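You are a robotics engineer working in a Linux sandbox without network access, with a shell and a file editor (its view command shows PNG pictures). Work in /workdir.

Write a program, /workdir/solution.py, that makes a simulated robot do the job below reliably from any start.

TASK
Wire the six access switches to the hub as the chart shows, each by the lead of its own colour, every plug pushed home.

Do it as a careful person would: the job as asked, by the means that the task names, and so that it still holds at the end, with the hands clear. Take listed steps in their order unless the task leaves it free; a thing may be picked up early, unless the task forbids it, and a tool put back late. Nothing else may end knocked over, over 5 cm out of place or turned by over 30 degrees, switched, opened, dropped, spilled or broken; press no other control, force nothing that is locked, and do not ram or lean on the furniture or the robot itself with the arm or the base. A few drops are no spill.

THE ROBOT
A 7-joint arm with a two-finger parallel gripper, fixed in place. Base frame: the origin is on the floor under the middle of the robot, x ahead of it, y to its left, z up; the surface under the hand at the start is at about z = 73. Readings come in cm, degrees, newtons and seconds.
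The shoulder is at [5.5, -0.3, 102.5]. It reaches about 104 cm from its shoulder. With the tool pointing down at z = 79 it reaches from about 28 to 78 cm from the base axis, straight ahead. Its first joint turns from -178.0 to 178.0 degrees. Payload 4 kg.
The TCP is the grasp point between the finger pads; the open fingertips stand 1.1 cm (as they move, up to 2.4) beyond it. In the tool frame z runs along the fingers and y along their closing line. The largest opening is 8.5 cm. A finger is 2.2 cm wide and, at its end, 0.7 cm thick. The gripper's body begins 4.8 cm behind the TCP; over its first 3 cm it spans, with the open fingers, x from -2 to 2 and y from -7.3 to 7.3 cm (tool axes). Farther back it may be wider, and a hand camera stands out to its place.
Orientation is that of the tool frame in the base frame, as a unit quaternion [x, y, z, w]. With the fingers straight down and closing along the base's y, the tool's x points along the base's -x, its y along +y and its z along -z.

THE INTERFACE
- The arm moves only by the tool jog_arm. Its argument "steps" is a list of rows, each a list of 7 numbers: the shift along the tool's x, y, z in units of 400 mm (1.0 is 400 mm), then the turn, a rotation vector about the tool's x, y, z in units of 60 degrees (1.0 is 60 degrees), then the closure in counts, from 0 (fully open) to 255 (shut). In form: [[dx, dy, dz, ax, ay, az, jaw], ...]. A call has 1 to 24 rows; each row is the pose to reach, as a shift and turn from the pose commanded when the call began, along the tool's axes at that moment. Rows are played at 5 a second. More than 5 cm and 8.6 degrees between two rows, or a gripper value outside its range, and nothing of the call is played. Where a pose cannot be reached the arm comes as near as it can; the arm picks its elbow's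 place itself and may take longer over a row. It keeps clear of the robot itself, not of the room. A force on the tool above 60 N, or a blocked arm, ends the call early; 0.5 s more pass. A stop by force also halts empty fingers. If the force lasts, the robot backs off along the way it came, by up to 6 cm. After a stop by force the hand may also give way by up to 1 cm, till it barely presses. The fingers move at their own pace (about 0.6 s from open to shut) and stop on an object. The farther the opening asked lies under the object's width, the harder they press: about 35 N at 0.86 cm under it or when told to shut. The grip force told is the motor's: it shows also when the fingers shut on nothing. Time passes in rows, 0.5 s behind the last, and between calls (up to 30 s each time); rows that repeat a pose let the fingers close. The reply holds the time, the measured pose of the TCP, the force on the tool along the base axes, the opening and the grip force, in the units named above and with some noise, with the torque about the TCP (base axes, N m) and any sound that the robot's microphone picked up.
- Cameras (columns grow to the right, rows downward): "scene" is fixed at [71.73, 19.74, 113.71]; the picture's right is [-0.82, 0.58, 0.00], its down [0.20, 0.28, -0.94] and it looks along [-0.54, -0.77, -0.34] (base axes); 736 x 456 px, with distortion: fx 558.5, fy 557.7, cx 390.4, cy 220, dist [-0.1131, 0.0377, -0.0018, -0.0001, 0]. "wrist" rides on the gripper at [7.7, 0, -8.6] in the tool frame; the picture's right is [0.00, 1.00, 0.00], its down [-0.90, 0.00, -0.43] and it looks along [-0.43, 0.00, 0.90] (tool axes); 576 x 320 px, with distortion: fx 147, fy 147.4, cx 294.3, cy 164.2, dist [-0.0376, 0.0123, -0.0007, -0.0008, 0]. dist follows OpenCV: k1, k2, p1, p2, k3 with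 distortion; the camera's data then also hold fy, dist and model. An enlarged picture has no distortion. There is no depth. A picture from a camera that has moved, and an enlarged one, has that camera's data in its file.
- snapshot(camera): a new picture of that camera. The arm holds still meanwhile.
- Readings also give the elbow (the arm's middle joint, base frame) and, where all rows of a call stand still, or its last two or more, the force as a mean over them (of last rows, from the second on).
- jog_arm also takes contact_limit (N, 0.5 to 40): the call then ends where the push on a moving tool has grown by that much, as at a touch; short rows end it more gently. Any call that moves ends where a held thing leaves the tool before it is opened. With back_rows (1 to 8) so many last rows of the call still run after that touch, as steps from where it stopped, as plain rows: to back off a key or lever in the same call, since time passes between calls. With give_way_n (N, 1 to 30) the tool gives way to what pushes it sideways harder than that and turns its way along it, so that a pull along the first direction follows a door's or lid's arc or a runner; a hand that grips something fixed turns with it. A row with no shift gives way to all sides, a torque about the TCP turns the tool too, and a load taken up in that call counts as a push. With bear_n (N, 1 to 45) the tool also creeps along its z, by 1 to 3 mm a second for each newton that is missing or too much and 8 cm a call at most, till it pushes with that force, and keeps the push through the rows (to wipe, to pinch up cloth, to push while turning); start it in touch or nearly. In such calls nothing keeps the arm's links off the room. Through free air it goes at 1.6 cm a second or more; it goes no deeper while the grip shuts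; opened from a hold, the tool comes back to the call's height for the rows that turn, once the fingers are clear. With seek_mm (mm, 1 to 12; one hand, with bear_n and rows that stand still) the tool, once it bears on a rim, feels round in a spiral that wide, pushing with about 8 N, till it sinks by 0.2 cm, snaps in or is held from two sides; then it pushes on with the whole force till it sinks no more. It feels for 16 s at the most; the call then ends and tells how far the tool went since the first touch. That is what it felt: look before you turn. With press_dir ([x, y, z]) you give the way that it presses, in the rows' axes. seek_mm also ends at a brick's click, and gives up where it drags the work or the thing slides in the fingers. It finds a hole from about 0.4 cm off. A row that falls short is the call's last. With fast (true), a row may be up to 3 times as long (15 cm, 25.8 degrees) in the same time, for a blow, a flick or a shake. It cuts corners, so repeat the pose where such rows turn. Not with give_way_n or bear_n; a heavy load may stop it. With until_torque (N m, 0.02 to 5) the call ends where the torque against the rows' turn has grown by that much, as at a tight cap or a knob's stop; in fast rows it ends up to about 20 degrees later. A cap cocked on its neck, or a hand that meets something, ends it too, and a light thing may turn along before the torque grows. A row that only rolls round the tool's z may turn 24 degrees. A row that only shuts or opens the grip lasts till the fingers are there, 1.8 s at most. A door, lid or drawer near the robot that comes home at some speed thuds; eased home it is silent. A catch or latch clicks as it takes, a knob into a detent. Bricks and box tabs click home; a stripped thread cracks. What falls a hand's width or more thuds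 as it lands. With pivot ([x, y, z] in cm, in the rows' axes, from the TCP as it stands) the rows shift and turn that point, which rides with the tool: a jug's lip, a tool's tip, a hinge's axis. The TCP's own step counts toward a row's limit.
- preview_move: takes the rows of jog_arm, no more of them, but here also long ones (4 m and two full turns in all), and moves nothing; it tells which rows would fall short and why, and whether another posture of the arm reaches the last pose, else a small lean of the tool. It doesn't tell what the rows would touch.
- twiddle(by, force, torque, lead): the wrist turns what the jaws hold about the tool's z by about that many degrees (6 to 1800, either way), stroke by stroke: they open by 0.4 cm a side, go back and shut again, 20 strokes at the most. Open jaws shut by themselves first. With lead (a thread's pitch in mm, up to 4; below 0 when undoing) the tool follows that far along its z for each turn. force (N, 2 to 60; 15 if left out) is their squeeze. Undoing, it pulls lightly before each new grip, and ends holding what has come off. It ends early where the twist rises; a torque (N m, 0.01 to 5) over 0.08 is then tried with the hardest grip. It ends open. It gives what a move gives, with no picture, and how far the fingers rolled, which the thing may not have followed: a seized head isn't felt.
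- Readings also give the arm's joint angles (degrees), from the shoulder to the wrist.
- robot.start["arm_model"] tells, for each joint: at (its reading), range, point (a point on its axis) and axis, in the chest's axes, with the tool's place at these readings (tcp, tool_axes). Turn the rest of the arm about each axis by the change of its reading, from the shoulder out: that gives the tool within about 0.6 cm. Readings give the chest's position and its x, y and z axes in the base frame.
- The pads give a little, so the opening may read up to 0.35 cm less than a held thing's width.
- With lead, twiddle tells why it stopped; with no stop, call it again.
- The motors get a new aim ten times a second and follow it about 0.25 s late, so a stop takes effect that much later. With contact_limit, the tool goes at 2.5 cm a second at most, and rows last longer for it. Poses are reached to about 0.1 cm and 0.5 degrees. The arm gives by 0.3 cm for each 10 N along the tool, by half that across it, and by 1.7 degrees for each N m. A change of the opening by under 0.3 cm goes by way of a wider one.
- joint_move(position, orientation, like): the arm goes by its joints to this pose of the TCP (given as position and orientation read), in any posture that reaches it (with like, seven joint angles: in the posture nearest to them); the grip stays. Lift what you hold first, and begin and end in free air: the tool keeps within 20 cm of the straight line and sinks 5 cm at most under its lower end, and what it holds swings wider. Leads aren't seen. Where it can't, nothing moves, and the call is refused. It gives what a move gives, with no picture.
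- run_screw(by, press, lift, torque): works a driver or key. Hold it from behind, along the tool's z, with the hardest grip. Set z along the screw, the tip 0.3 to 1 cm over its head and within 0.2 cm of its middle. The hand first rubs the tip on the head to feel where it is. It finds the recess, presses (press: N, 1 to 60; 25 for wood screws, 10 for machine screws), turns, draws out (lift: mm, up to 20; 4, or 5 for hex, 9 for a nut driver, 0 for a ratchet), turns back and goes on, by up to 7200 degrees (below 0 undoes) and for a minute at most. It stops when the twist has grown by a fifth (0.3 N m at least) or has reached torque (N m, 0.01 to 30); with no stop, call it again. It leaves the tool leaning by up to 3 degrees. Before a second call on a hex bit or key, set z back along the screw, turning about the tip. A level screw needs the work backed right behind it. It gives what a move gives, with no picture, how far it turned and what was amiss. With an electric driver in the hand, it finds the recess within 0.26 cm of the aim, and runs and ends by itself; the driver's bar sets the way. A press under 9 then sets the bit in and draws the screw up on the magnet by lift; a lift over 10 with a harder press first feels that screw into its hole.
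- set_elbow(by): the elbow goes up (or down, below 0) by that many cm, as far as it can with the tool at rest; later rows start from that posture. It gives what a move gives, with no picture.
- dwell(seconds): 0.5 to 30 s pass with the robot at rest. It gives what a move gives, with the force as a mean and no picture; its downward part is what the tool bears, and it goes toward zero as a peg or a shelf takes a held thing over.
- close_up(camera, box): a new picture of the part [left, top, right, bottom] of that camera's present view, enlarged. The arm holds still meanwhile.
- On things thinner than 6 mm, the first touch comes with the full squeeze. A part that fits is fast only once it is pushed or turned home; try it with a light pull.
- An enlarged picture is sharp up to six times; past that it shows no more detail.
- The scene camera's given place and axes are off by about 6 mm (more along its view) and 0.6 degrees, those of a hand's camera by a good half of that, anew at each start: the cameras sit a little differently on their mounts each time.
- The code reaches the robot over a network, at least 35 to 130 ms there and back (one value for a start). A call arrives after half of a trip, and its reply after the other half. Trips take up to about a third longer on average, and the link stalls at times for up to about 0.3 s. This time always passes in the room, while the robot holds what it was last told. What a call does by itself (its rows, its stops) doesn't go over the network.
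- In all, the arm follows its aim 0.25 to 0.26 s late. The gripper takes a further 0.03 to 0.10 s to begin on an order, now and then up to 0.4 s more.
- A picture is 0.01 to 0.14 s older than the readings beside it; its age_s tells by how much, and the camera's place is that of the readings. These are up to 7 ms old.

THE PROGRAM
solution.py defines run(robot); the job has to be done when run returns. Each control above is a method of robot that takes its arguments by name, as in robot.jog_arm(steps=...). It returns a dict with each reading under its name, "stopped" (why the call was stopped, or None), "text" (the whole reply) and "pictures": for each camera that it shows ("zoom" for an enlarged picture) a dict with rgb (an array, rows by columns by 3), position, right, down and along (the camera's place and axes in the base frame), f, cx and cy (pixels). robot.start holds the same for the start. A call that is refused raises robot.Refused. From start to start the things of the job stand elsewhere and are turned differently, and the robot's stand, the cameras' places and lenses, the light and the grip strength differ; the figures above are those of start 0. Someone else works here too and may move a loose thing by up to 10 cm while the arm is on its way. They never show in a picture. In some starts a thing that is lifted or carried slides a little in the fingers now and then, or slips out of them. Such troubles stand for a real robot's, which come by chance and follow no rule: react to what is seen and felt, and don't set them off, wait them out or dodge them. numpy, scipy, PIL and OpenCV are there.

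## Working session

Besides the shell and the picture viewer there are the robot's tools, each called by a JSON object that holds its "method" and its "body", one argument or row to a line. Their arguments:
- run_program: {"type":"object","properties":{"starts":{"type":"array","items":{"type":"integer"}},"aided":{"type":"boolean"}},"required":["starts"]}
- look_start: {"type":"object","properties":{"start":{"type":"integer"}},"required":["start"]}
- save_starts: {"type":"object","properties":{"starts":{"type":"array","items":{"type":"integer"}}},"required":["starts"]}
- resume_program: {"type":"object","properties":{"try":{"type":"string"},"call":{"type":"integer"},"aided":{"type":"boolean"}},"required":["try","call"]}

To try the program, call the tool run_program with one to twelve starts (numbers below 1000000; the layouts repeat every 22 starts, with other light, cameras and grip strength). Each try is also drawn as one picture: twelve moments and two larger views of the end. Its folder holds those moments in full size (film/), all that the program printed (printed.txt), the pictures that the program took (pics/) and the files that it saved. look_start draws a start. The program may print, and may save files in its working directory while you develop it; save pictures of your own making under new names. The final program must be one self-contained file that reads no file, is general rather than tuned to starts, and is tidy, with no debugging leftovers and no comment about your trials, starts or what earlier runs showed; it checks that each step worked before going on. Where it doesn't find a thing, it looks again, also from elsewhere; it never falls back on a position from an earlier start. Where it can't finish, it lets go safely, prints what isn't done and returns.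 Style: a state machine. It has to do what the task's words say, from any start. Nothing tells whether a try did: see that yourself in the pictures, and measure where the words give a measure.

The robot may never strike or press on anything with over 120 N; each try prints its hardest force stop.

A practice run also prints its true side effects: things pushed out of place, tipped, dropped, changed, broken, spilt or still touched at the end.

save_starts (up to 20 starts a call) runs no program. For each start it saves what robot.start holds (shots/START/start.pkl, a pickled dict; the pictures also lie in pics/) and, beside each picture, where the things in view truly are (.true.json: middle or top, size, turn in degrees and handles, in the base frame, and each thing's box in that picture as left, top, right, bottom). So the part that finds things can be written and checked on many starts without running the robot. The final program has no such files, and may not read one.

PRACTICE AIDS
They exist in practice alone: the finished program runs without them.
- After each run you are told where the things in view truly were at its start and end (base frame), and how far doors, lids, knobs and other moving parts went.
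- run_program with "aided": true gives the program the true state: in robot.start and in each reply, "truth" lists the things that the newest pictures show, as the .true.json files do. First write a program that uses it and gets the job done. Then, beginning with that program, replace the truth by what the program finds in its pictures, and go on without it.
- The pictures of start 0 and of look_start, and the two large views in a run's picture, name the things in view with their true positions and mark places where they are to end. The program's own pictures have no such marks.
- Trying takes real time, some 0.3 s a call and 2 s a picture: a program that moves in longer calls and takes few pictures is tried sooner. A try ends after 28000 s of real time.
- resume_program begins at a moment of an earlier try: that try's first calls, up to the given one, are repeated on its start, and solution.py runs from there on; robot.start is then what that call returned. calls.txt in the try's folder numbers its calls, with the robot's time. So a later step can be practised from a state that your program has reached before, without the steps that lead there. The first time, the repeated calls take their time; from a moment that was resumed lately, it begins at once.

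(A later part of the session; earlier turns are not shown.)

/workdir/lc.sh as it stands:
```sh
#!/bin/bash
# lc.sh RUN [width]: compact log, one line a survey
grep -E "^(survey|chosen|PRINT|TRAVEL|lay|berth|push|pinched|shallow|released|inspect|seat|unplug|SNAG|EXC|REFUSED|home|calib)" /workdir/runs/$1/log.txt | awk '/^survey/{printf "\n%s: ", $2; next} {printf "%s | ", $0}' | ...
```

```bash
cd /workdir; ./lc.sh 047_start370 260 | tail -8; grep -v "^  freeing" runs/047_start370/log.txt | tail -30 | cut -c1-250; cat runs/047_start370/printed.txt
```

```text
8: PICK purple [ 0.9 13.3 2.4] to 4 cost 0.67 tilt 50 | BL 10 tilt 37 | push -0.03 snap | rel gap 0.06 | 
9: PICK blue [28.4 24.6 2.4] to 10 cost 0.07 tilt 50 | BL 10 tilt 39 | push -0.01 snap | rel gap -0.03 | 
10: PICK blue [-13.8 18.3 2.5] to 2 cost 0.59 tilt 44 | BL 0 tilt 46 | push 0.05 snap | push 0.03 snap | rel gap -0.07 | 
11: PICK green [-19.1 6.9 2.4] to 9 cost 0.3 tilt 50 | BL 0 tilt 40 | push 0.14 snap | push -0.02 snap | rel gap -0.01 | 
12: PICK green [19.6 9.9 2.4] to 0 cost 1.27 tilt 50 | BL 0 tilt 40 | BL 10 tilt 55 | push 0.11 snap | push -0.06 snap | rel gap -0.05 | 
13: FREE yellow [ 3.9 26.3 2.6] to None cost 3.6 tilt 12 | 
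14: FREE yellow [23.9 26. 2.6] to None cost 2.52 tilt 12 | PRINT The chart could not be read. | home [0, 1, 2, 4, 5, 6, 7, 9, 10, 11] | PRINT Not done: no plug in hub socket 4, the yellow switch. | 

wiring {0: 1, 2: 3, 3: 0, 4: 2, 1: 5, 5: 4} 0 50
STATE SURVEY t=1085.0 real=1318
chart match 1042 1053 1044
survey 14
STATE CHOOSE t=1099.2 real=1337
  rank yellow 21.7 set()
  move yellow 15 FREE None (3.0, 2.52, 9.4)
chosen FREE yellow [23.9 26.   2.6] to None cost 2.52 tilt 12
STATE FREE t=1099.2 real=1338
down [-0.01 -0.01 -0.01] w 3.07 3.0 [0.5 0.  0.3] False
freeing grip 0.3 [-45.  78. -45.  34.  58.  79. -96.] [0.43 0.34 0.74]
wind 20 [0.7 0.2 0.2] [-0.07  0.03  0.  ] 0.3 [-65.  68. -50.  79.  80.  35. -75.]
wind 40 [ 0.7 -1.1  0. ] [-0.03 -0.02  0.01] 0.3 [-64.  70. -52.  78.  82.  37. -55.]
wind 60 [ 0.4 -0.1  0.2] [-0.02  0.    0.01] 0.3 [-64.  70. -53.  77.  83.  38. -36.]
wind 80 [-0.1  0.1  0.7] [0.03 0.03 0.01] 0.3 [-64.  71. -55.  77.  84.  40. -15.]
wind 100 [-0.5 -1.   1.8] [-0.03  0.   -0.01] 0.3 [-64.  71. -55.  78.  84.  40.   4.]
wind 120 [ 0.5  1.1 -0.4] [0.01 0.01 0.02] 0.3 [-65.  71. -56.  78.  87.  40.  22.]
wind 140 [0.3 0.7 0.4] [-0.03 -0.02  0.02] 0.3 [-65.  72. -57.  78.  87.  41.  43.]
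wind 160 [ 0.5 -0.8  1.8] [-0.02  0.    0.26] 0.3 [-65.  72. -57.  78.  86.  41.  62.]
wind 180 [ 1.8 -1.5  1.6] [0.03 0.09 0.14] 0.3 [-65.  72. -57.  78.  88.  42.  82.]
wind 200 [ 1.3 -1.6  3.5] [-0.01  0.04  0.17] 0.3 [-65.  72. -58.  78.  88.  42. 102.]
wind 220 [ 1.  -1.4  4.5] [-0.1  -0.    0.11] 0.3 [-65.  73. -58.  78.  88.  42. 122.]
wind 240 [ 0.8 -0.2  5.6] [-0.13 -0.04  0.31] 0.22 [-66.  73. -59.  78.  88.  43. 142.]
wind 260 [0.9 1.3 5.1] [-0.07 -0.04  0.18] 0.22 [-65.  73. -59.  78.  88.  43. 163.]
STATE READ_CHART t=1180.2 real=1502
afar None
PRINT The chart could not be read.
STATE PARK t=1220.0 real=1562
home [0, 1, 2, 4, 5, 6, 7, 9, 10, 11]
PRINT Not done: no plug in hub socket 4, the yellow switch.
The chart could not be read.
Not done: no plug in hub socket 4, the yellow switch.
```

View /workdir/runs/047_start370/film.png

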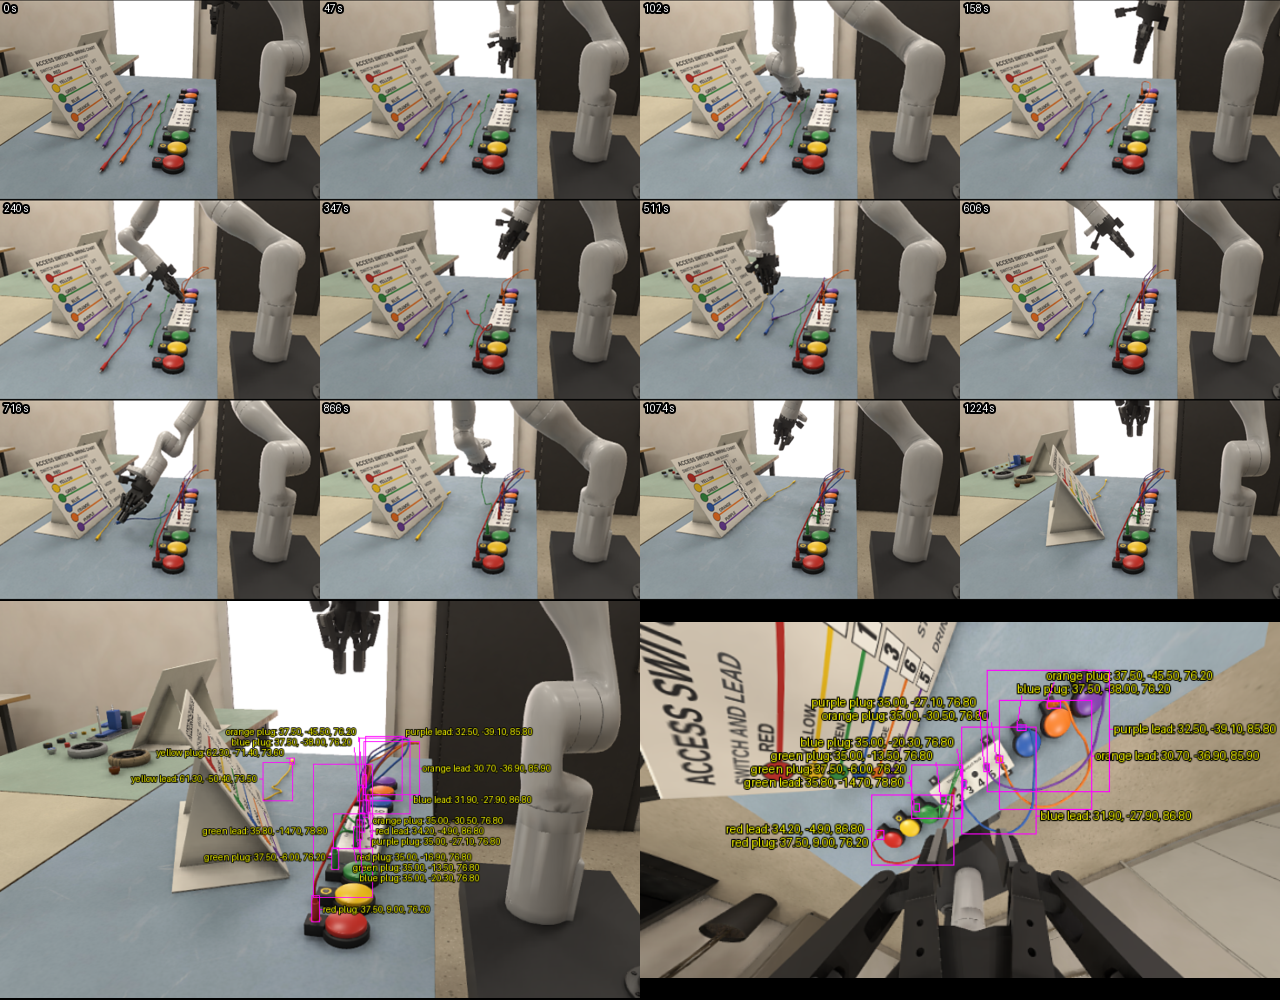

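```bash
cd /workdir; cat mont.py; python3 mont.py runs/047_start370 4 p_1u.png p_1z.png p_200.png p_2040.png p_2080.png p_2120.png p_2160.png p_2200.png p_2240.png p_2260.png p_2u.png p_2z.png; sed -n 290,458p src/g_job.py
```

```text
import cv2,numpy as np,pickle,sys
d=sys.argv[1]+'/'; cols=int(sys.argv[2]); ims=[]
for n in sys.argv[3:]:
    if n.endswith('.png'): im=cv2.imread(d+n)
    else:
        P=pickle.load(open(d+n+'.pkl','rb'))['pictures']; im=list(P.values())[0]['rgb'][:,:,::-1]
    im=cv2.resize(im,(int(im.shape[1]*320/im.shape[0]),320),interpolation=cv2.INTER_AREA)[:,:576]; o=np.zeros((320,576,3),np.uint8); o[:,:im.shape[1]]=im
    cv2.putText(o,n,(4,14),0,.5,(0,255,255),1); ims.append(o)
while len(ims)%cols: ims.append(ims[0]*0)
cv2.imwrite('v/a.png',np.vstack([np.hstack(ims[i:i+cols]) for i in range(0,len(ims),cols)]))
        return state

    def plan_pick(self, room, plug, socket):
        """The best grasp of a plug for this socket; with no socket, for shifting it."""
        if socket is None:
            return plan_shallow_grasp(self.arm, room, plug)
        return plan_grasp(self.arm, room, plug, hold_costs(plan_berths(self.arm, room, socket, plug.colour)))

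    def plan_put_down(self, colour, taken_at, held):
        """Where to lay an end of a lead that was taken with the hand at this pose, or None."""
        anchor = self.anchor(colour)
        ends = self.leads.lines[colour][[0, -1]] if anchor is None else [anchor]
        other_end = max(ends, key=lambda end: np.linalg.norm(end - taken_at.place))
        return plan_laying(self.arm, self.room, held, held.carried_to(taken_at), other_end, anchor is not None)

    def options_for(self, colour):
        """What might be done next with a lead, the likeliest first: rows of penalty, state, plug and socket.

        The end towards its switch goes first, since the other way round the cable curls about the hub's plug.  An end
        that can't be taken for plugging is shifted; so is one that is astray, or that would be dragged into the chart.
        The last resort is to pull a plug out again.
        """
        sockets, outward = self.open_sockets(colour), self.outward(colour)
        plugs = sorted(self.loose_plugs(colour)[:len(sockets)], key=lambda plug: -plug.middle @ outward)
        if len(plugs) < len(sockets) and plugs and (plugs[0].middle - self.room.cables[colour].mean(0)) @ outward < 0:
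            plugs.insert(0, None)
        first, second = [*plugs, None, None][:2]
        if self.is_caught(colour):
            return [(15, State.FREE, None, None)]
        if second and self.chart.is_behind(second.middle):
            return [(2.5, State.PICK, second, None), (3, State.PINCH, second, None), (8, State.PICK, first, sockets[0])]
        if first and self.chart.is_behind(first.middle):
            second = None
        shifts = [(2.5, State.PICK, first, None), (3, State.PINCH, first, None)]
        if self.is_astray(colour):
            return [*shifts, (7, State.PICK, second, None)]
        if self.setbacks["refused", sockets[0]] and self.blocker(sockets[0]) is not None:
            return [(0, State.UNPLUG, None, self.blocker(sockets[0])), (4, State.PICK, first, sockets[0])]
        return [(0, State.PICK, first, sockets[0]), *shifts, (8, State.PICK, second, sockets[-1]),
                *((9, State.UNPLUG, None, index) for index, own in self.plugged.items() if own == colour)]

    def outward(self, colour):
        """The direction in which the end of a lead lies that is to be taken first."""
        bench = self.bench
        if self.is_astray(colour):
            return -bench.away
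        return np.sign(bench.local(bench.sockets[6 + colour])[0]) * bench.across

    def moves_for(self, colour, budget):
        """The options for a lead that can be carried out for less than `budget`: cost, state, plug, socket, grasp."""
        arm, room, moves = self.arm, self.room, []
        for penalty, state, plug, socket in self.options_for(colour):
            if penalty >= min([budget, *(move[0] for move in moves)]):
                break
            if state is State.UNPLUG:
                grasp = self.setbacks["unplug", socket] < 2 and best_berth(arm, room, socket, self.plugged[socket])
            elif state is State.FREE:
                grasp = self.setbacks["free"] < 8 and plan_freeing(arm, room, colour)
            elif state is State.PINCH:
                grasp = plan_pinch(arm, room, colour, self.cable_from(colour, plug), self.anchor(colour), self.tried)
            else:
                grasp = plug and self.plan_pick(room, plug, socket)
                penalty += 1.5 * sum(np.linalg.norm(plug.middle - place) < 1 for place in self.tried) if grasp else 0
            log("  move", COLOURS[colour], penalty, state.name, plug and state is State.PICK and (self.bench.local(plug.middle).round(1), round(wrap(heading(plug.way) - heading(self.bench.across))), round(plug.pitch)), grasp and (round(float(grasp.width), 1), round(float(grasp.cost), 2), round(float(overhang(grasp.held)), 1)))
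            is_shift = socket is None and state is not State.FREE
            if grasp and not (is_shift and self.plan_put_down(colour, grasp.pose, grasp.held) is None):
                moves.append((penalty + grasp.cost, state, plug, socket, grasp))
        return moves

    def cable_from(self, colour, plug):
        """The line of a lead's cable from this plug on; with no plug, from the end that is to be taken next."""
        points, line, anchor = self.room.cables[colour], self.leads.lines[colour], self.anchor(colour)
        if plug:
            return trace_cable(points[distance_to_segment(points, plug.face, plug.tail) > 1.0], plug.tail)
        if anchor is not None:
            return trace_cable(points, anchor)[::-1]
        return line if (line[0] - line[-1]) @ self.outward(colour) > 0 else line[::-1]

    # ------------------------------------------------------------ taking a plug

    def setback(self, why, weight=1):
        print(f"{COLOURS[self.colour]} lead: {why}")
        self.setbacks[self.colour] += weight

    def steer(self, pose, point, tolerance):
        """Goes to a pose, and trims it till this point of the tool frame is where it should be."""
        arm = self.arm
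        arm.go(pose, step=1.5)
        for _ in range(10):
            miss = pose.to_base(point) - arm.pose.to_base(point)
            if np.linalg.norm(miss * [1, 1, 0.4]) < tolerance:
                return True
            arm.go(arm.pose.shifted(0.8 * miss) if arm.pose.is_near(pose, 1, 0.8) else pose)
        return np.linalg.norm(miss) < 3 * tolerance

    def look_closely(self, plug, grasp):
        """Two close views of a plug, from either side of it and above the leads; None if the hand can't get there."""
        arm, room = self.arm, self.room
        for height in (8, 11, 14, 18, 22):
            back = max((height + 13) * np.tan(np.radians(grasp.pose.tilt - 29)) - 4, 4)
            over = grasp.pose.shifted(height * UP - back * level(grasp.pose.yaw))
            poses = [over.shifted(aside * level(over.yaw + 90)) for aside in (-7, -3.5, 0, 3.5, 7)]
            poses = [pose for pose in poses if arm.strain(pose, grasp.pose) < 1
                     and room.hand_clearance([pose], grasp.width) > 0.8]
            if room.brush([*poses, grasp.pose.shifted(height * UP)], grasp.width) < 0.1:
                break
        poses = sorted(poses[:1] + poses[-1:], key=lambda pose: np.linalg.norm(pose.place - arm.pose.place))
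        views = []
        for pose in poses or [grasp.pose.shifted(height * UP)]:
            if not (arm.go(pose) if views else self.travel(pose, *poses, grasp.pose)):
                return None
            views.append(arm.close_up(box_around([plug.face, plug.tail], 2.3)))
        log("look", height, len(poses), arm.joints.round())
        return views

    def take(self, grasp):
        """Brings the open fingers down on a lead and shuts them; False if something is in their way."""
        arm = self.arm
        self.checked.clear()
        if abs(arm.width - grasp.width) > 0.15:
            arm.grip(grasp.width)
        arm.go(grasp.pose.shifted((arm.pose.place[2] - grasp.pose.place[2]) * UP), grasp.pose.shifted(3 * UP), step=2.5)
        if self.steer(grasp.pose.shifted(1.3 * UP), FINGER_CORNER, 0.1):
            arm.go(arm.pose.shifted((grasp.pose.place[2] - arm.pose.place[2] - 0.03) * UP), step=0.3, limit=3)
        log("down", (arm.pose.place - grasp.pose.place).round(2), "w", arm.width, round(grasp.width, 1), arm.force, bool(arm.reply["stopped"]))
        if arm.pose.place[2] > grasp.pose.place[2] + 0.25:
            self.setback("something is in the fingers' way")
            return False
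        arm.grip(0)
        return True

    def lift(self, grasp):
        self.grasp, self.held = grasp, grasp.held
        self.arm.go(self.arm.pose.shifted(4 * UP), step=1)

    def back_off(self, width):
        """Opens the fingers and draws them back."""
        arm = self.arm
        arm.grip(width)
        arm.go(arm.pose.shifted(4 * UP), step=1)
        self.withdraw()
        return State.SURVEY

    def pick(self):
        arm, table_z = self.arm, self.bench.table_z
        self.tried.append(self.plug.middle)
        arm.grip(self.grasp.width)
        views = self.look_closely(self.plug, self.grasp)
        plug = views and fit_loose_plug(views, self.plug)
        if plug: log("refit", (plug.middle - self.plug.middle).round(2), "z", round(plug.middle[2] - table_z, 2), "pitch", round(plug.pitch, 1), "yaw", round(wrap(heading(plug.way) - heading(self.plug.way)), 1), "fit", round(plug.score, 2))  # dev
        if not plug or plug.score < 0.55:
            self.setback("the plug is not where it was seen")
            return State.SURVEY
        room = self.room.with_cables(cables_near(views, plug.middle, table_z))
        grasp = self.plan_pick(room, settled(plug, table_z, 0.13), self.socket)
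        log("regrasp", grasp and (float(round(grasp.cost, 2)), float(round(grasp.width, 1)), round(grasp.pose.tilt)))
        if grasp is None or grasp.cost > self.grasp.cost + 2:
            self.setback("there is no room for the fingers")
            return State.SURVEY
        if not self.take(grasp):
            return self.back_off(grasp.width)
        if abs(arm.width - 2 * BARREL_RADIUS) > 0.15:
            self.setback("the fingers did not shut on the plug alone")
            return self.back_off(grasp.width)
        self.lift(grasp)
        if self.socket is None:
            log("shallow", arm.width)
            return State.PUT_DOWN
        self.measure_hold(self.held)
```

View /workdir/v/a.png

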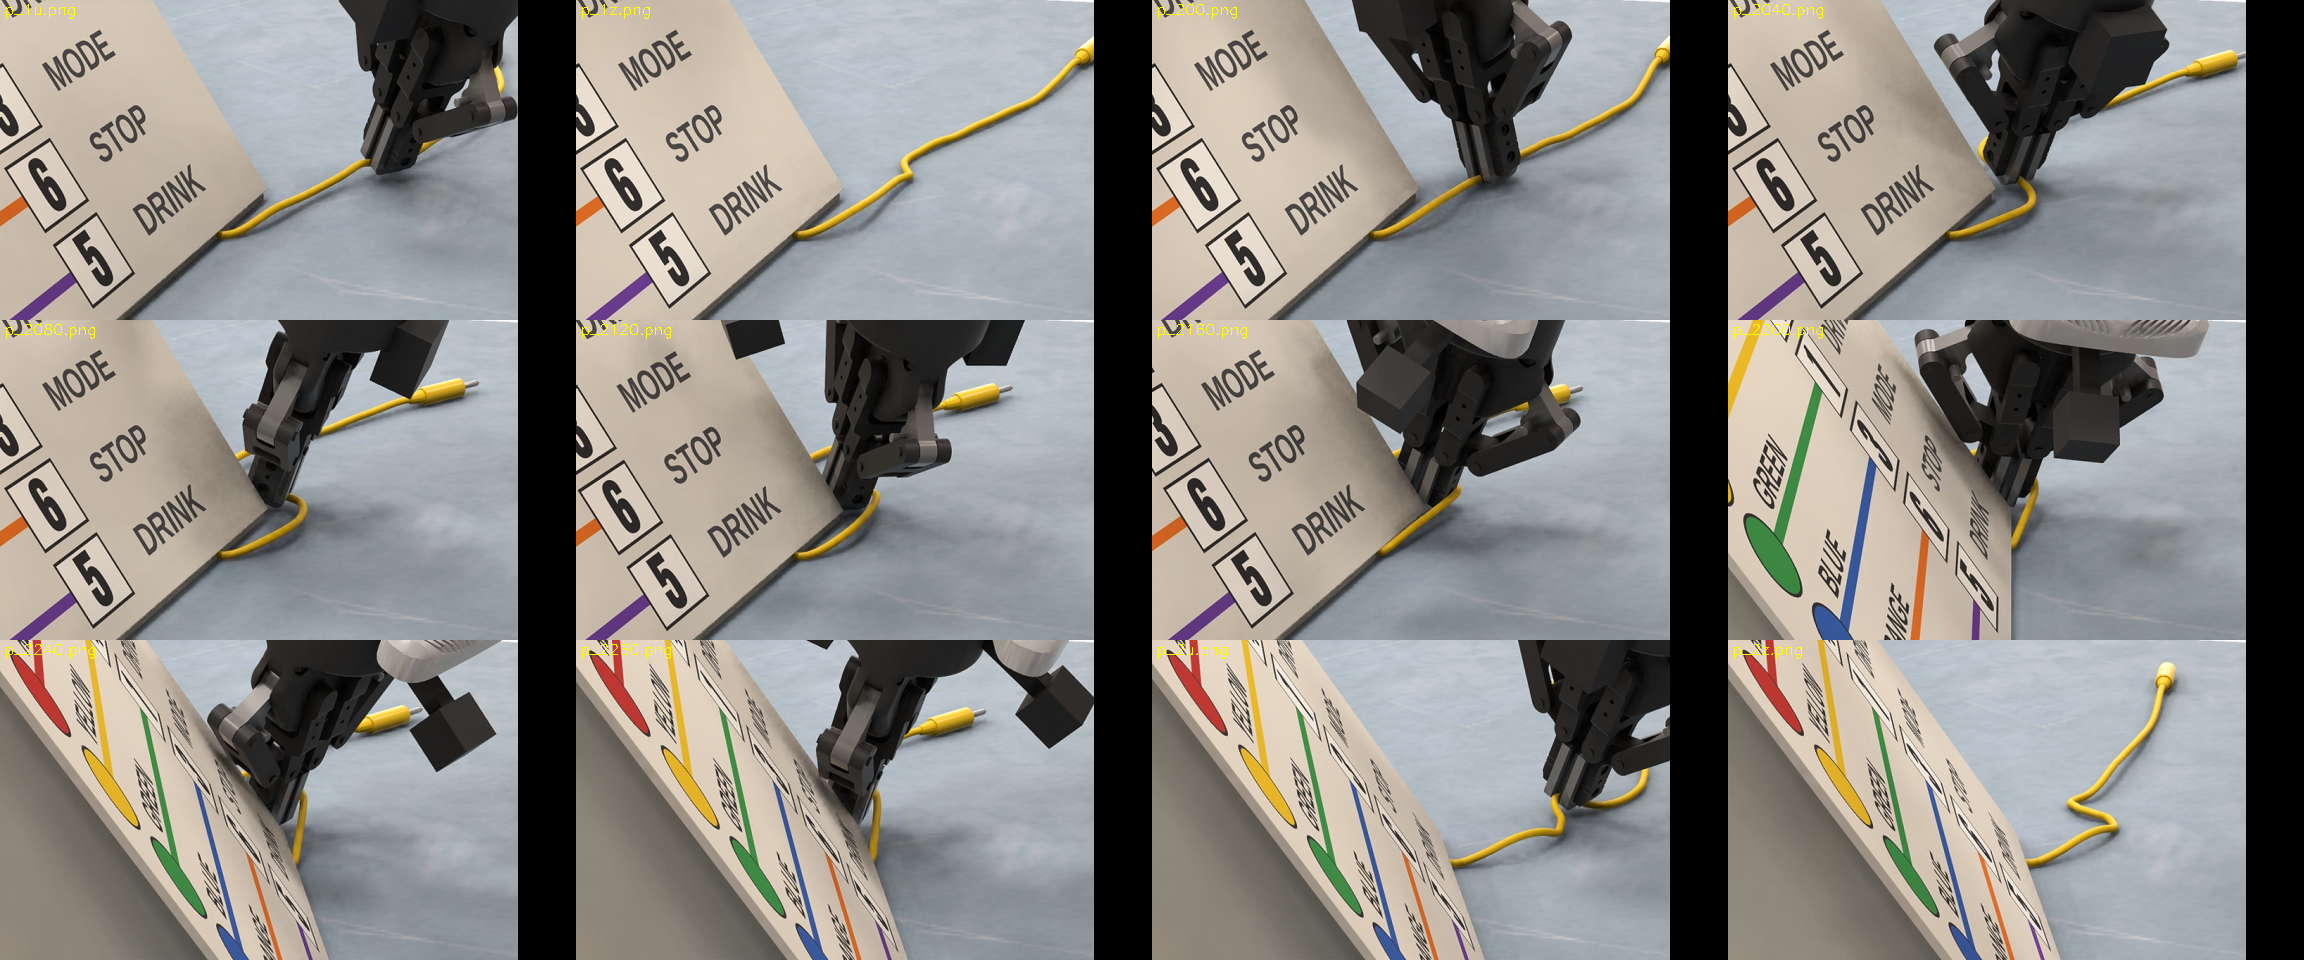

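```bash
cd /workdir; sed -n '/^def plan_pinch/,$p' src/f_room.py; cat src/d_chart.py
```

```text
def plan_pinch(arm, room, colour, line, anchor, tried):
    """The best way to take a lead by its cable near the start of `line`, or None; `tried` are places to shun.

    Cable that the line doesn't account for is taken to hang beyond its start.
    """
    if len(line) < 3:
        return None
    lengths = lengths_along(line)
    reaches = np.zeros(len(line)) if anchor is None else np.linalg.norm(line - anchor, axis=1)
    unseen = max(CABLE_LENGTH - reaches.min() - lengths[-1 if anchor is None else reaches.argmin()] - 2, 0)
    best = None
    for index in range(1, min(len(line) - 1, 22)):
        point, way = line[index], unit(line[index - 1] - line[index + 1])
        beyond = min(lengths[index] + unseen, CABLE_LENGTH - reaches[index] - 3)
        if abs(way[2]) > 0.75 or room.clearance(point) < 0.3 or beyond > CABLE_LENGTH - 16:
            continue
        base = lengths[index] / 5 + 3 * sum(np.linalg.norm(point - place) < 2 for place in tried)
        for skew, tilt, width, flip in product((0, 25, -25, 45, -45), (25, 45, 0, -25), (2.2, 1.3), (0, 180)):
            cost = base + abs(skew) / 30 + abs(tilt - 25) / 60 + 0.5 * (2.2 - width) + flip / 360
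            if best and cost > best.cost - 0.1:
                continue
            width += abs(skew) / 30
            corner = np.r_[point[:2], max(point[2] - 0.9, room.bench.table_z)]
            pose = Pose.holding(tip_corner(tilt), corner, heading(way) + skew + flip, tilt)
            cost += reach_cost(arm, room, pose, width, colour)
            if cost < (best.cost if best else np.inf):
                along = level(heading(way) + skew)
                face = corner + 0.4 * UP + (beyond + RELIEF_LENGTH + BARREL_LENGTH) * along
                best = Grasp(pose, width, cost, Plug(colour, face, along).seen_from(pose))
    return best


def overhang(held):
    """The length of cable between the fingers and a held lead's plug."""
    return (held.tail - tip_corner(0)) @ held.way


def plan_laying(arm, room, held, now, other_end, anchored):
    """Where to lay a held end of a lead, whose plug lies as `now`, so that it is easy to take again, or None.

    The cable is stiff and pushes the plug along unless it lies nearly stretched; an anchored one must not go taut.
    A free end that is not behind the row is dragged there.
    """
    bench, beyond = room.bench, overhang(held)
    stretch = CABLE_LENGTH + (20 if bench.local(other_end)[1] < 2 else 0)
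    tilt = float(np.clip(wrap(90 * np.sign(held.way[0]) - np.degrees(np.arctan2(held.way[0], held.way[2]))), -30, 50))
    options = []
    for across, away, lean in product(range(-39, 40, 3), range(8, 27, 2), range(0, 181, 20)):
        way = level(heading(bench.across) + lean)
        plug = Plug(held.colour, bench.point(across, away, BARREL_RADIUS) + way * BARREL_LENGTH / 2, way)
        fingers = plug.tail - beyond * way
        if bench.local(fingers)[1] < 6:
            continue
        span, bend = np.linalg.norm(plug.tail - other_end), abs(wrap(heading(plug.tail - other_end) - heading(way)))
        cost = np.linalg.norm(plug.middle - now.middle) / 20 + abs(away - 14) / 12 + 1 - way[:2] @ now.way[:2]
        if not anchored:
            options.append((cost + abs(way @ bench.away) + bend / 60 + max(stretch - span, 0) / 4, plug))
        elif np.linalg.norm(fingers - other_end) < CABLE_LENGTH - beyond - 6:
            options.append((cost + bend / 20 + abs(CABLE_LENGTH - 10 - span) / 3, plug))
    if not options:
        return None
    spines = np.array([plug.at(np.arange(-5.0, 3.0)) for _, plug in options])
    space = np.minimum(room.lead_distance(spines, held.colour), room.clearance(spines) - 1).min(1)
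    costs = np.array([cost for cost, _ in options]) + 2 * np.maximum(2.5 - space, 0)
    for plug in (options[index][1] for index in costs.argsort()[:80]):
        pose = Pose.holding(held.middle, plug.middle, heading(plug.way) + (180 if held.way[0] < 0 else 0), tilt)
        lowest = pose.to_base([tip_corner(tilt), held.face, held.at(-BARREL_LENGTH)])[:, 2] \
            - [0, BARREL_RADIUS, BARREL_RADIUS]
        pose = pose.shifted((bench.table_z - lowest.min()) * UP)
        if reach_cost(arm, room, pose, 3.0, held.colour) < 2:
            grasp = plan_grasp(arm, room, plug, HOLDS)
            if grasp and grasp.cost < 2:
                return pose
    return None


def plugging_pose(socket, held, yaw):
    """The hand that has the plug `held` (in the tool frame) upright and home in the socket."""
    axes = tool_axes(yaw, -np.degrees(np.arctan2(held.way[0], held.way[2])))
    axes = turn(level(yaw), np.degrees(np.arcsin(held.way[1]))) @ axes
    return Pose(socket - axes @ held.face, axes)


def stand_off(bench, berth):
    """Where the hand waits before it brings a plug to its socket, pushing other leads aside."""
    return berth.shifted(2.5 * bench.away + (PIN_LENGTH + 2.5) * UP)


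def plan_plugging(arm, room, index, held):
    """The best pose of the hand for a plug that is home in a socket, or None.

    The hand leans away from the robot if it can, which tips the cable towards the robot, off the loose leads.
    """
    best = None
    for lean in sorted(range(-180, 180, 10), key=abs):
        cost = (lean / (50 if index < 6 else 75)) ** 2
        if best and cost > best.cost:
            break
        pose = plugging_pose(room.bench.sockets[index], held, heading(room.bench.away) + lean)
        sweep = [stand_off(room.bench, pose), pose, pose.shifted(2 * UP), pose.backed(2), pose.backed(5)]
        firm, strain = room.hand_clearance(sweep, RELEASE_WIDTH, but=index), arm.strain(*sweep)
        if firm > 0.3 and strain < 1:
            cost += 2 * strain ** 2 + max(1.0 - firm, 0) + 0.25 * room.brush(sweep, RELEASE_WIDTH, held.colour)
            if best is None or cost < best.cost:
                best = Grasp(pose, RELEASE_WIDTH, cost, held)
    return best


def plan_berths(arm, room, index, colour):
    """For each angle of hold with which a plug can go into this socket, the best pose of the hand."""
    berths = {angle: plan_plugging(arm, room, index, nominal_hold(colour, angle, 2.1)) for angle in HOLDS}
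    return {angle: berth for angle, berth in berths.items() if berth}


def best_berth(arm, room, index, colour):
    """The best way to take hold of the plug that stands in a socket, or None."""
    return min(plan_berths(arm, room, index, colour).values(), key=lambda berth: berth.cost, default=None)


def hold_costs(berths):
    """What each angle of hold costs more than the best of them."""
    costs = {angle: HOLDS[angle] + berth.cost for angle, berth in berths.items()}
    return {angle: cost - min(costs.values()) for angle, cost in costs.items()}
# ---------------------------------------------------------------- the chart

class Chart:
    """The leaning card: where it stands, and which hub socket it gives each colour."""

    def __init__(self, foot, yaw, lean=CHART_LEAN):
        self.foot, self.across = np.asarray(foot, float), level(yaw)
        self.upward = turn(self.across, -lean) @ UP
        self.normal, self.forward = np.cross(self.across, self.upward), np.cross(self.across, UP)
        self.wiring = None

    def point(self, across, up):
        return self.foot + np.multiply.outer(across, self.across) + np.multiply.outer(up, self.upward)

    def marks(self):
        """The middle of each row's disc and the end of its line, from the top row down."""
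        heights = CHART_TOP_ROW - CHART_PITCH * np.arange(6)
        return np.stack([self.point(np.full(6, x), heights) for x in (CHART_DISC_X, CHART_LINE_END_X)], 1)

    def surroundings(self, margin):
        """Points that span the card's print, with room for error and a margin."""
        sides = np.array([-36 - margin, 26 + margin])
        return np.vstack([self.point(sides, -1) + (4 + margin) * self.forward, self.point(sides, 27)])

    def side_of(self, point):
        return np.sign((point - self.foot) @ self.across)

    def is_behind(self, point):
        """Whether a point lies behind the line of the card's lower edge."""
        return (point - self.foot) @ self.forward < 0.3

    def corner(self, side):
        return self.point(side * CHART_WIDTH / 2, 0)

    def crossing(self, points):
        """The place where a cable touches the card's lower edge, or None."""
        across, ahead = np.array([self.across, self.forward]) @ (points - self.foot).T
        gaps = np.where(np.abs(across) < CHART_WIDTH / 2 + 0.3, np.abs(ahead), np.inf)
        nearest = [index for index in gaps.argsort()[:10] if gaps[index] < 0.5]
        return self.point(np.median(across[nearest]), 0) if len(nearest) > 3 else None

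    def has_moved(self, before, now):
        """Whether two pictures of a fixed camera show the card's colours in other places; some may be hidden."""
        face = Sheet(self.foot, self.across, self.upward, np.array([-0.5, 0.5]) * CHART_WIDTH, (0, CHART_HEIGHT), 0.3)
        before, now = (view.lookup(view.labels, face.grid(), -1) for view in (before, now))
        log("chart match", np.sum((before == now) & (now >= 0)), np.sum(before >= 0), np.sum(now >= 0))
        return np.sum((before == now) & (now >= 0)) < 0.4 * min(np.sum(before >= 0), np.sum(now >= 0)) - 30

    def clearance(self, points):
        """Distance to the card, with the space behind it counted as part of it."""
        offset = np.asarray(points) - self.foot
        front = offset @ self.normal
        outside = [np.abs(offset @ self.across) - CHART_WIDTH / 2, offset @ self.upward - CHART_HEIGHT,
                   np.maximum(front, -front - 16)]
        return np.linalg.norm(np.maximum(outside, 0), axis=0) + np.minimum(np.max(outside, 0), 0)

    def numeral_scores(self, view, row):
        """How well the numeral in a row's box matches each of 1 to 6."""
        middle = self.point(CHART_BOX_X, CHART_TOP_ROW - CHART_PITCH * row)
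        sheet = Sheet(middle, self.across, -self.upward, (-1.6, 1.6), (-1.9, 1.9), 0.1)
        ink = -view.sample(sheet.grid()).astype(np.float32).mean(2)
        scores = []
        for glyph in NUMERALS:
            pattern = np.array([[mark == "#" for mark in line] for line in glyph.split()], np.float32)
            pattern = cv2.GaussianBlur(cv2.resize(pattern, None, fx=2, fy=2), (0, 0), 0.7)
            scores.append(cv2.matchTemplate(ink, pattern, cv2.TM_CCOEFF_NORMED).max())
        return scores

    def read_wiring(self, view, colours):
        """The hub socket for each of the rows' colours, from the top row down, or None if a numeral is unclear."""
        scores = np.array([self.numeral_scores(view, row) for row in range(6)])
        numerals = linear_sum_assignment(-scores)[1]
        if scores[np.arange(6), numerals].min() < 0.6 or np.sum(scores.argmax(1) == numerals) < 5:
            return None
        return {colour: int(numeral) for colour, numeral in zip(colours, numerals)}


def chart_rows(view):
    """For each colour seen as a disc with a line to its right: the pixels of the disc and of the line's end."""
    rows = {}
    for colour in range(len(COLOURS)):
        mask = cv2.morphologyEx((view.labels == colour).astype(np.uint8), cv2.MORPH_CLOSE, np.ones((1, 7), np.uint8))
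        count, parts, stats, _ = cv2.connectedComponentsWithStats(mask)
        for part in sorted(range(1, count), key=lambda k: -stats[k, cv2.CC_STAT_WIDTH])[:6]:
            shape = (parts == part).astype(np.uint8)
            depth = cv2.distanceTransform(shape, cv2.DIST_L2, 5)
            middle = np.argwhere(depth > 0.6 * depth.max()).mean(0)[::-1]
            pixels = np.argwhere(shape)[:, ::-1]
            end = pixels[pixels[:, 0] == pixels[:, 0].max()].mean(0)
            if depth.max() > 4 and 7 < (end[0] - middle[0]) / depth.max() < 24 \
                    and middle[0] - pixels[:, 0].min() < 2.5 * depth.max() and len(pixels) < 16 * depth.max() ** 2:
                rows[colour] = (middle, end)
                break
    return rows


def read_chart(view, bench, wiring):
    """The chart as this picture shows it, or None if it can't be read for certain.

    If its `wiring` is known, four of its rows are enough to tell where it stands.
    """
    rows = chart_rows(view)
    colours = list(wiring or sorted(rows, key=lambda colour: rows[colour][0][1]))
    if len(rows) < (4 if wiring else len(COLOURS)):
        return None
    pixels = np.array([rows[colour] for colour in colours if colour in rows])

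    def misses(x):
        marks = Chart(x[:3], *x[3:]).marks()[[colour in rows for colour in colours]]
        return (view.project(marks) - pixels).ravel() / view.scale(start[:3])

    start = best = np.r_[bench.point(0, 32, CHART_FOOT), heading(bench.across), CHART_LEAN]
    for loss in ("soft_l1", "cauchy"):
        best = least_squares(lambda x: np.r_[misses(x) / 0.15, (x - start)[[2, 4]] / [0.3, 1]], best, loss=loss).x
    if np.percentile(np.abs(misses(best)), 75) > 0.3:
        return None
    chart = Chart(best[:3], *best[3:])
    chart.wiring = wiring or chart.read_wiring(view, colours)
    return chart if chart.wiring else None
```

```bash
cd /workdir; for s in 348 392 414 436 458; do echo "=== $s"; grep -E "^(chosen FREE|chart \[|straightened|down|PRINT|freeing grip|wind)" runs/047_start$s/log.txt | awk '/chosen FREE/{f=1} f' | cut -c1-110 | grep -v "^wind" | head -34; done
```

```text
=== 348
chosen FREE yellow [ 4.3 26.3  2.6] to None cost 3.65 tilt 12
down [ 0.2   0.01 -0.01] w 3.74 3.7 [-0.2 -0.9  0.2] False
freeing grip 0.21 [  -9.   76.   60.   47.  -57.   91. -170.] [ 0.46 -0.05  2.18]
chart [64.44755630347414, -23.026978320236612, 73.94918626057189, -92.63788495883284]
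chosen FREE yellow [24.8 25.7  2.6] to None cost 2.68 tilt 12
down [-0.    0.01  0.13] w 1.32 1.3 [ 1.  -0.2  2.1] False
freeing grip 0.41 [-48.  76. -46.  40.  58.  73. -81.] [ 0.16 -0.01  2.36]
chart [61.18284008276586, -21.479019389691256, 73.84295377720015, -86.176477791628]
straightened False [0.5 0.7 0.1]
chart [64.6916773590045, -20.957265353884885, 73.90211365324625, -94.53666526210489]
chosen FREE yellow [22.1 25.2  2.4] to None cost 1.51 tilt 0
down [-0.02 -0.03  0.13] w 2.19 2.2 [-1.   0.5  0.1] True
freeing grip 0.3 [ -50.   78.  -50.   34. -130.  -80.  -76.] [0.21 0.14 0.36]
chart [62.778620778297615, -20.96995995043562, 73.90145399704724, -90.35591576672097]
straightened False [-0.4  0.  -0.3]
chart [64.65534266077862, -20.842944854298796, 73.89344438907742, -94.46958559455163]
down [0.03 0.13 0.49] w 3.0 3.0 [-0.9  0.7  1.7] True
PRINT yellow lead: something is in the fingers' way
down [0.03 0.04 0.44] w 3.0 3.0 [ 0.1 -0.9  1.1] True
PRINT yellow lead: something is in the fingers' way
down [0.13 0.02 0.41] w 3.0 3.0 [-0.9  0.8  1.3] True
PRINT yellow lead: something is in the fingers' way
down [-0.03  0.02  0.59] w 2.21 2.2 [-0.2 -0.2  1.4] True
PRINT yellow lead: something is in the fingers' way
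down [0.   0.04 1.18] w 2.21 2.2 [-0.3  0.1  1.6] True
PRINT yellow lead: something is in the fingers' way
down [ 0.03 -0.06  0.44] w 3.01 3.0 [-1.2  0.6  2.2] True
PRINT yellow lead: something is in the fingers' way
down [0.06 0.12 0.44] w 3.01 3.0 [0.2 1.5 1.4] True
PRINT yellow lead: something is in the fingers' way
down [ 0.12 -0.06  0.44] w 3.01 3.0 [0.  1.3 2.9] True
PRINT yellow lead: something is in the fingers' way
down [0.02 0.05 0.34] w 3.01 3.0 [0.  0.4 1. ] True
PRINT yellow lead: something is in the fingers' way
=== 392
chosen FREE yellow [ 3.9 26.2  2.6] to None cost 3.66 tilt 12
down [ 0.09 -0.11  0.  ] w 3.71 3.7 [ 0.4 -0.1 -0.4] False
freeing grip 0.23 [  -8.   75.   60.   50.  -58.   90. -171.] [-0.37  0.06  0.63]
chart [64.41174704611407, -22.47880619001884, 73.90622241919353, -93.34517911612598]
chosen FREE yellow [23.9 24.5  2.6] to None cost 1.38 tilt 12
down [-0.04  0.01  0.07] w 2.18 2.2 [-0.1  1.3  1.6] False
freeing grip 0.3 [-48.  75. -46.  41.  58.  76. -96.] [0.31 0.2  2.71]
chart [63.493003890702816, -20.92284711389332, 73.9762945775688, -93.43793469835205]
chosen FREE yellow [22.9 25.2  2.6] to None cost 2.01 tilt 24
down [0.06 0.06 0.09] w 1.3 1.3 [-0.5  1.5  0.8] True
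freeing grip 0.23 [  -6.   72.   64.   75.  110.  -47. -167.] [0.35 0.32 0.37]
chart [62.211914611922765, -21.122253219309982, 73.92413243126106, -91.4164367725465]
straightened False [ 0.  -0.1 -0.3]
chart [63.90998703590673, -20.852173543121634, 74.02338255289261, -95.3247727465574]
down [0.11 0.01 0.06] w 2.52 2.5 [-0.6 -0.7  2.5] False
down [ 0.12 -0.01  0.09] w 3.05 3.0 [-0.3 -0.7  0.7] False
PRINT All six leads are plugged in.
=== 414
chosen FREE yellow [ 3.9 26.3  2.6] to None cost 3.62 tilt 12
down [-0.04 -0.06 -0.04] w 3.67 3.7 [-0.5 -0.7  0.8] True
freeing grip 0.3 [  -8.   75.   60.   50.  -58.   91. -171.] [0.19 0.52 1.98]
chart [64.64962014122945, -21.83089890238518, 73.91395818234649, -93.66927486355907]
chosen FREE yellow [23.9 24.7  2.6] to None cost 1.55 tilt 12
down [0.06 0.03 0.04] w 2.19 2.2 [-0.4 -0.1  2.4] False
freeing grip 0.35 [ -51.   74.  -50.   49. -118.  -71.  -82.] [-0.17  0.64  2.26]
chart [63.444134156231364, -20.97533264251224, 73.94402613198126, -93.44922158088056]
chosen FREE yellow [23.7 25.7  2.6] to None cost 1.81 tilt 12
down [-0.06 -0.09  0.02] w 3.04 3.0 [-0.6 -1.2  0.9] True
freeing grip 0.33 [ -50.   66.  -22.   54. -162.  -52. -164.] [0.48 0.31 0.87]
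chart [61.8426611251045, -21.04645645719189, 73.9908423457446, -90.33042936060171]
straightened False [-0.3  0.7 -1. ]
chart [64.08605519145593, -20.763615090443203, 73.92203527754427, -95.52113499176828]
chosen FREE yellow [21.8 24.9  2.4] to None cost 1.44 tilt 0
down [0.13 0.01 0.04] w 2.2 2.2 [1.1 0.5 2.3] False
freeing grip 0.34 [ -51.   77.  -50.   37. -130.  -78.  -77.] [0.39 0.11 2.15]
chart [63.15418632065542, -20.66126196671026, 73.94322822640548, -92.74344152713529]
down [-0.01  0.15  0.05] w 2.49 2.5 [-0.3  0.   0.8] False
down [-0.12  0.04  0.06] w 2.16 2.2 [0.3 0.8 1.7] True
down [0.07 0.02 0.06] w 2.5 2.5 [ 0.6 -0.5  0.7] True
PRINT All six leads are plugged in.
=== 436
chosen FREE yellow [ 3.6 26.2  2.6] to None cost 3.52 tilt 12
down [ 0.05 -0.08 -0.04] w 3.67 3.7 [ 0.1 -0.5  1.2] False
freeing grip 0.3 [  -8.   75.   60.   50.  -57.   90. -172.] [0.1  0.95 1.97]
chart [64.79532561232502, -21.563951351769372, 73.91310772230595, -93.96616037572073]
chosen FREE yellow [24.5 25.   2.6] to None cost 2.58 tilt 12
down [-0.03  0.08  0.05] w 2.25 2.2 [ 0.6  0.  -0.9] False
freeing grip 0.32 [ -51.   75.  -50.   46. -118.  -72.  -81.] [ 0.07 -0.01 -0.06]
chart [62.53413438461928, -21.443158004727138, 73.9831264268601, -90.28567410619317]
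straightened False [-0.8  0.5 -0.2]
chart [64.27846732182952, -21.21920191081199, 73.93468337325427, -94.18645416506114]
chosen FREE yellow [22.2 25.7  2.4] to None cost 2.04 tilt 0
down [0.06 0.24 0.04] w 2.24 2.2 [ 0.4 -0.6  1.4] True
freeing grip 0.27 [ -50.   79.  -51.   33. -129.  -80.  -76.] [-0.04  0.15  0.28]
chart [55.175498857013515, -7.148770080018544, 73.97098027969923, -106.41094981429809]
chart [55.033315278256204, -6.990177348855641, 73.98728372008597, -106.40323717973317]
straightened False [ 0.7 -0.5  3.1]
chart [62.30126481769099, -17.262174803886605, 73.93381358774126, -82.43979403409578]
straightened False [ 0.4  0.1 -0.3]
chart [65.51246011484045, -17.512422441302245, 73.8952614590933, -88.97138482578488]
chosen FREE yellow [11.9 26.6  2.4] to None cost 2.61 tilt 0
down [-0.06 -0.03  0.27] w 3.72 3.7 [-0.3 -0.8  1.1] True
PRINT yellow lead: something is in the fingers' way
chosen FREE yellow [11.8 26.5  2.4] to None cost 2.43 tilt 0
down [-0.05 -0.    0.3 ] w 3.72 3.7 [ 0.1 -0.6  2.2] True
PRINT yellow lead: something is in the fingers' way
chosen FREE yellow [11.3 26.6  2.4] to None cost 1.34 tilt 0
down [ 0.03 -0.08  0.32] w 3.72 3.7 [-0.4 -0.5  1.5] True
PRINT yellow lead: something is in the fingers' way
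chosen FREE yellow [11.2 26.6  2.4] to None cost 2.67 tilt 0
down [-0.04  0.02  0.32] w 3.72 3.7 [-0.6  0.3  1.1] True
PRINT yellow lead: something is in the fingers' way
chosen FREE yellow [11.2 26.5  2.4] to None cost 2.64 tilt 0
down [ 0.13 -0.08  0.3 ] w 3.72 3.7 [0.1 0.8 0.1] True
PRINT yellow lead: something is in the fingers' way
=== 458
chosen FREE yellow [ 3.7 26.3  2.6] to None cost 3.65 tilt 12
down [0.06 0.07 0.05] w 3.63 3.7 [ 0.2  0.7 -0.9] False
freeing grip 0.27 [  -8.   76.   61.   49.  -58.   91. -172.] [ 0.   -0.2   0.28]
chart [64.78637137874294, -22.377717243189146, 74.00513658828586, -93.35535832987891]
chosen FREE yellow [23.1 25.   2.4] to None cost 1.68 tilt 0
down [0.08 0.08 0.06] w 2.16 2.2 [-0.1  0.   0.7] False
freeing grip 0.34 [ -50.   79.  -50.   32. -131.  -80.  -91.] [ 0.05 -0.15  0.21]
chart [62.59532318628058, -21.36225811601826, 74.00668397308795, -90.01911783331957]
straightened False [ 0.3  0.1 -0.7]
chart [64.56129243678903, -21.150929947227095, 74.01122477250928, -94.70709087506444]
chosen FREE yellow [21.2 23.7  2.4] to None cost 0.72 tilt 0
down [-0.02 -0.01  0.06] w 2.13 2.2 [0.2 0.4 0.4] False
freeing grip 0.36 [ -53.   76.  -51.   42. -130.  -76.  -97.] [-0.19 -0.24  0.24]
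chart [61.42337516686392, -21.17148126359855, 73.9682733430809, -86.67953345470242]
straightened False [0.  0.8 0.3]
chart [64.66785778085199, -20.687513614847035, 73.9946318189853, -94.05573633962314]
down [-0.13 -0.04 -0.04] w 3.61 3.6 [ 0.2 -0.5 -0.9] False
down [-0.13  0.03  0.05] w 3.0 3.0 [-0.3 -0.7  0.2] True
PRINT All six leads are plugged in.
```

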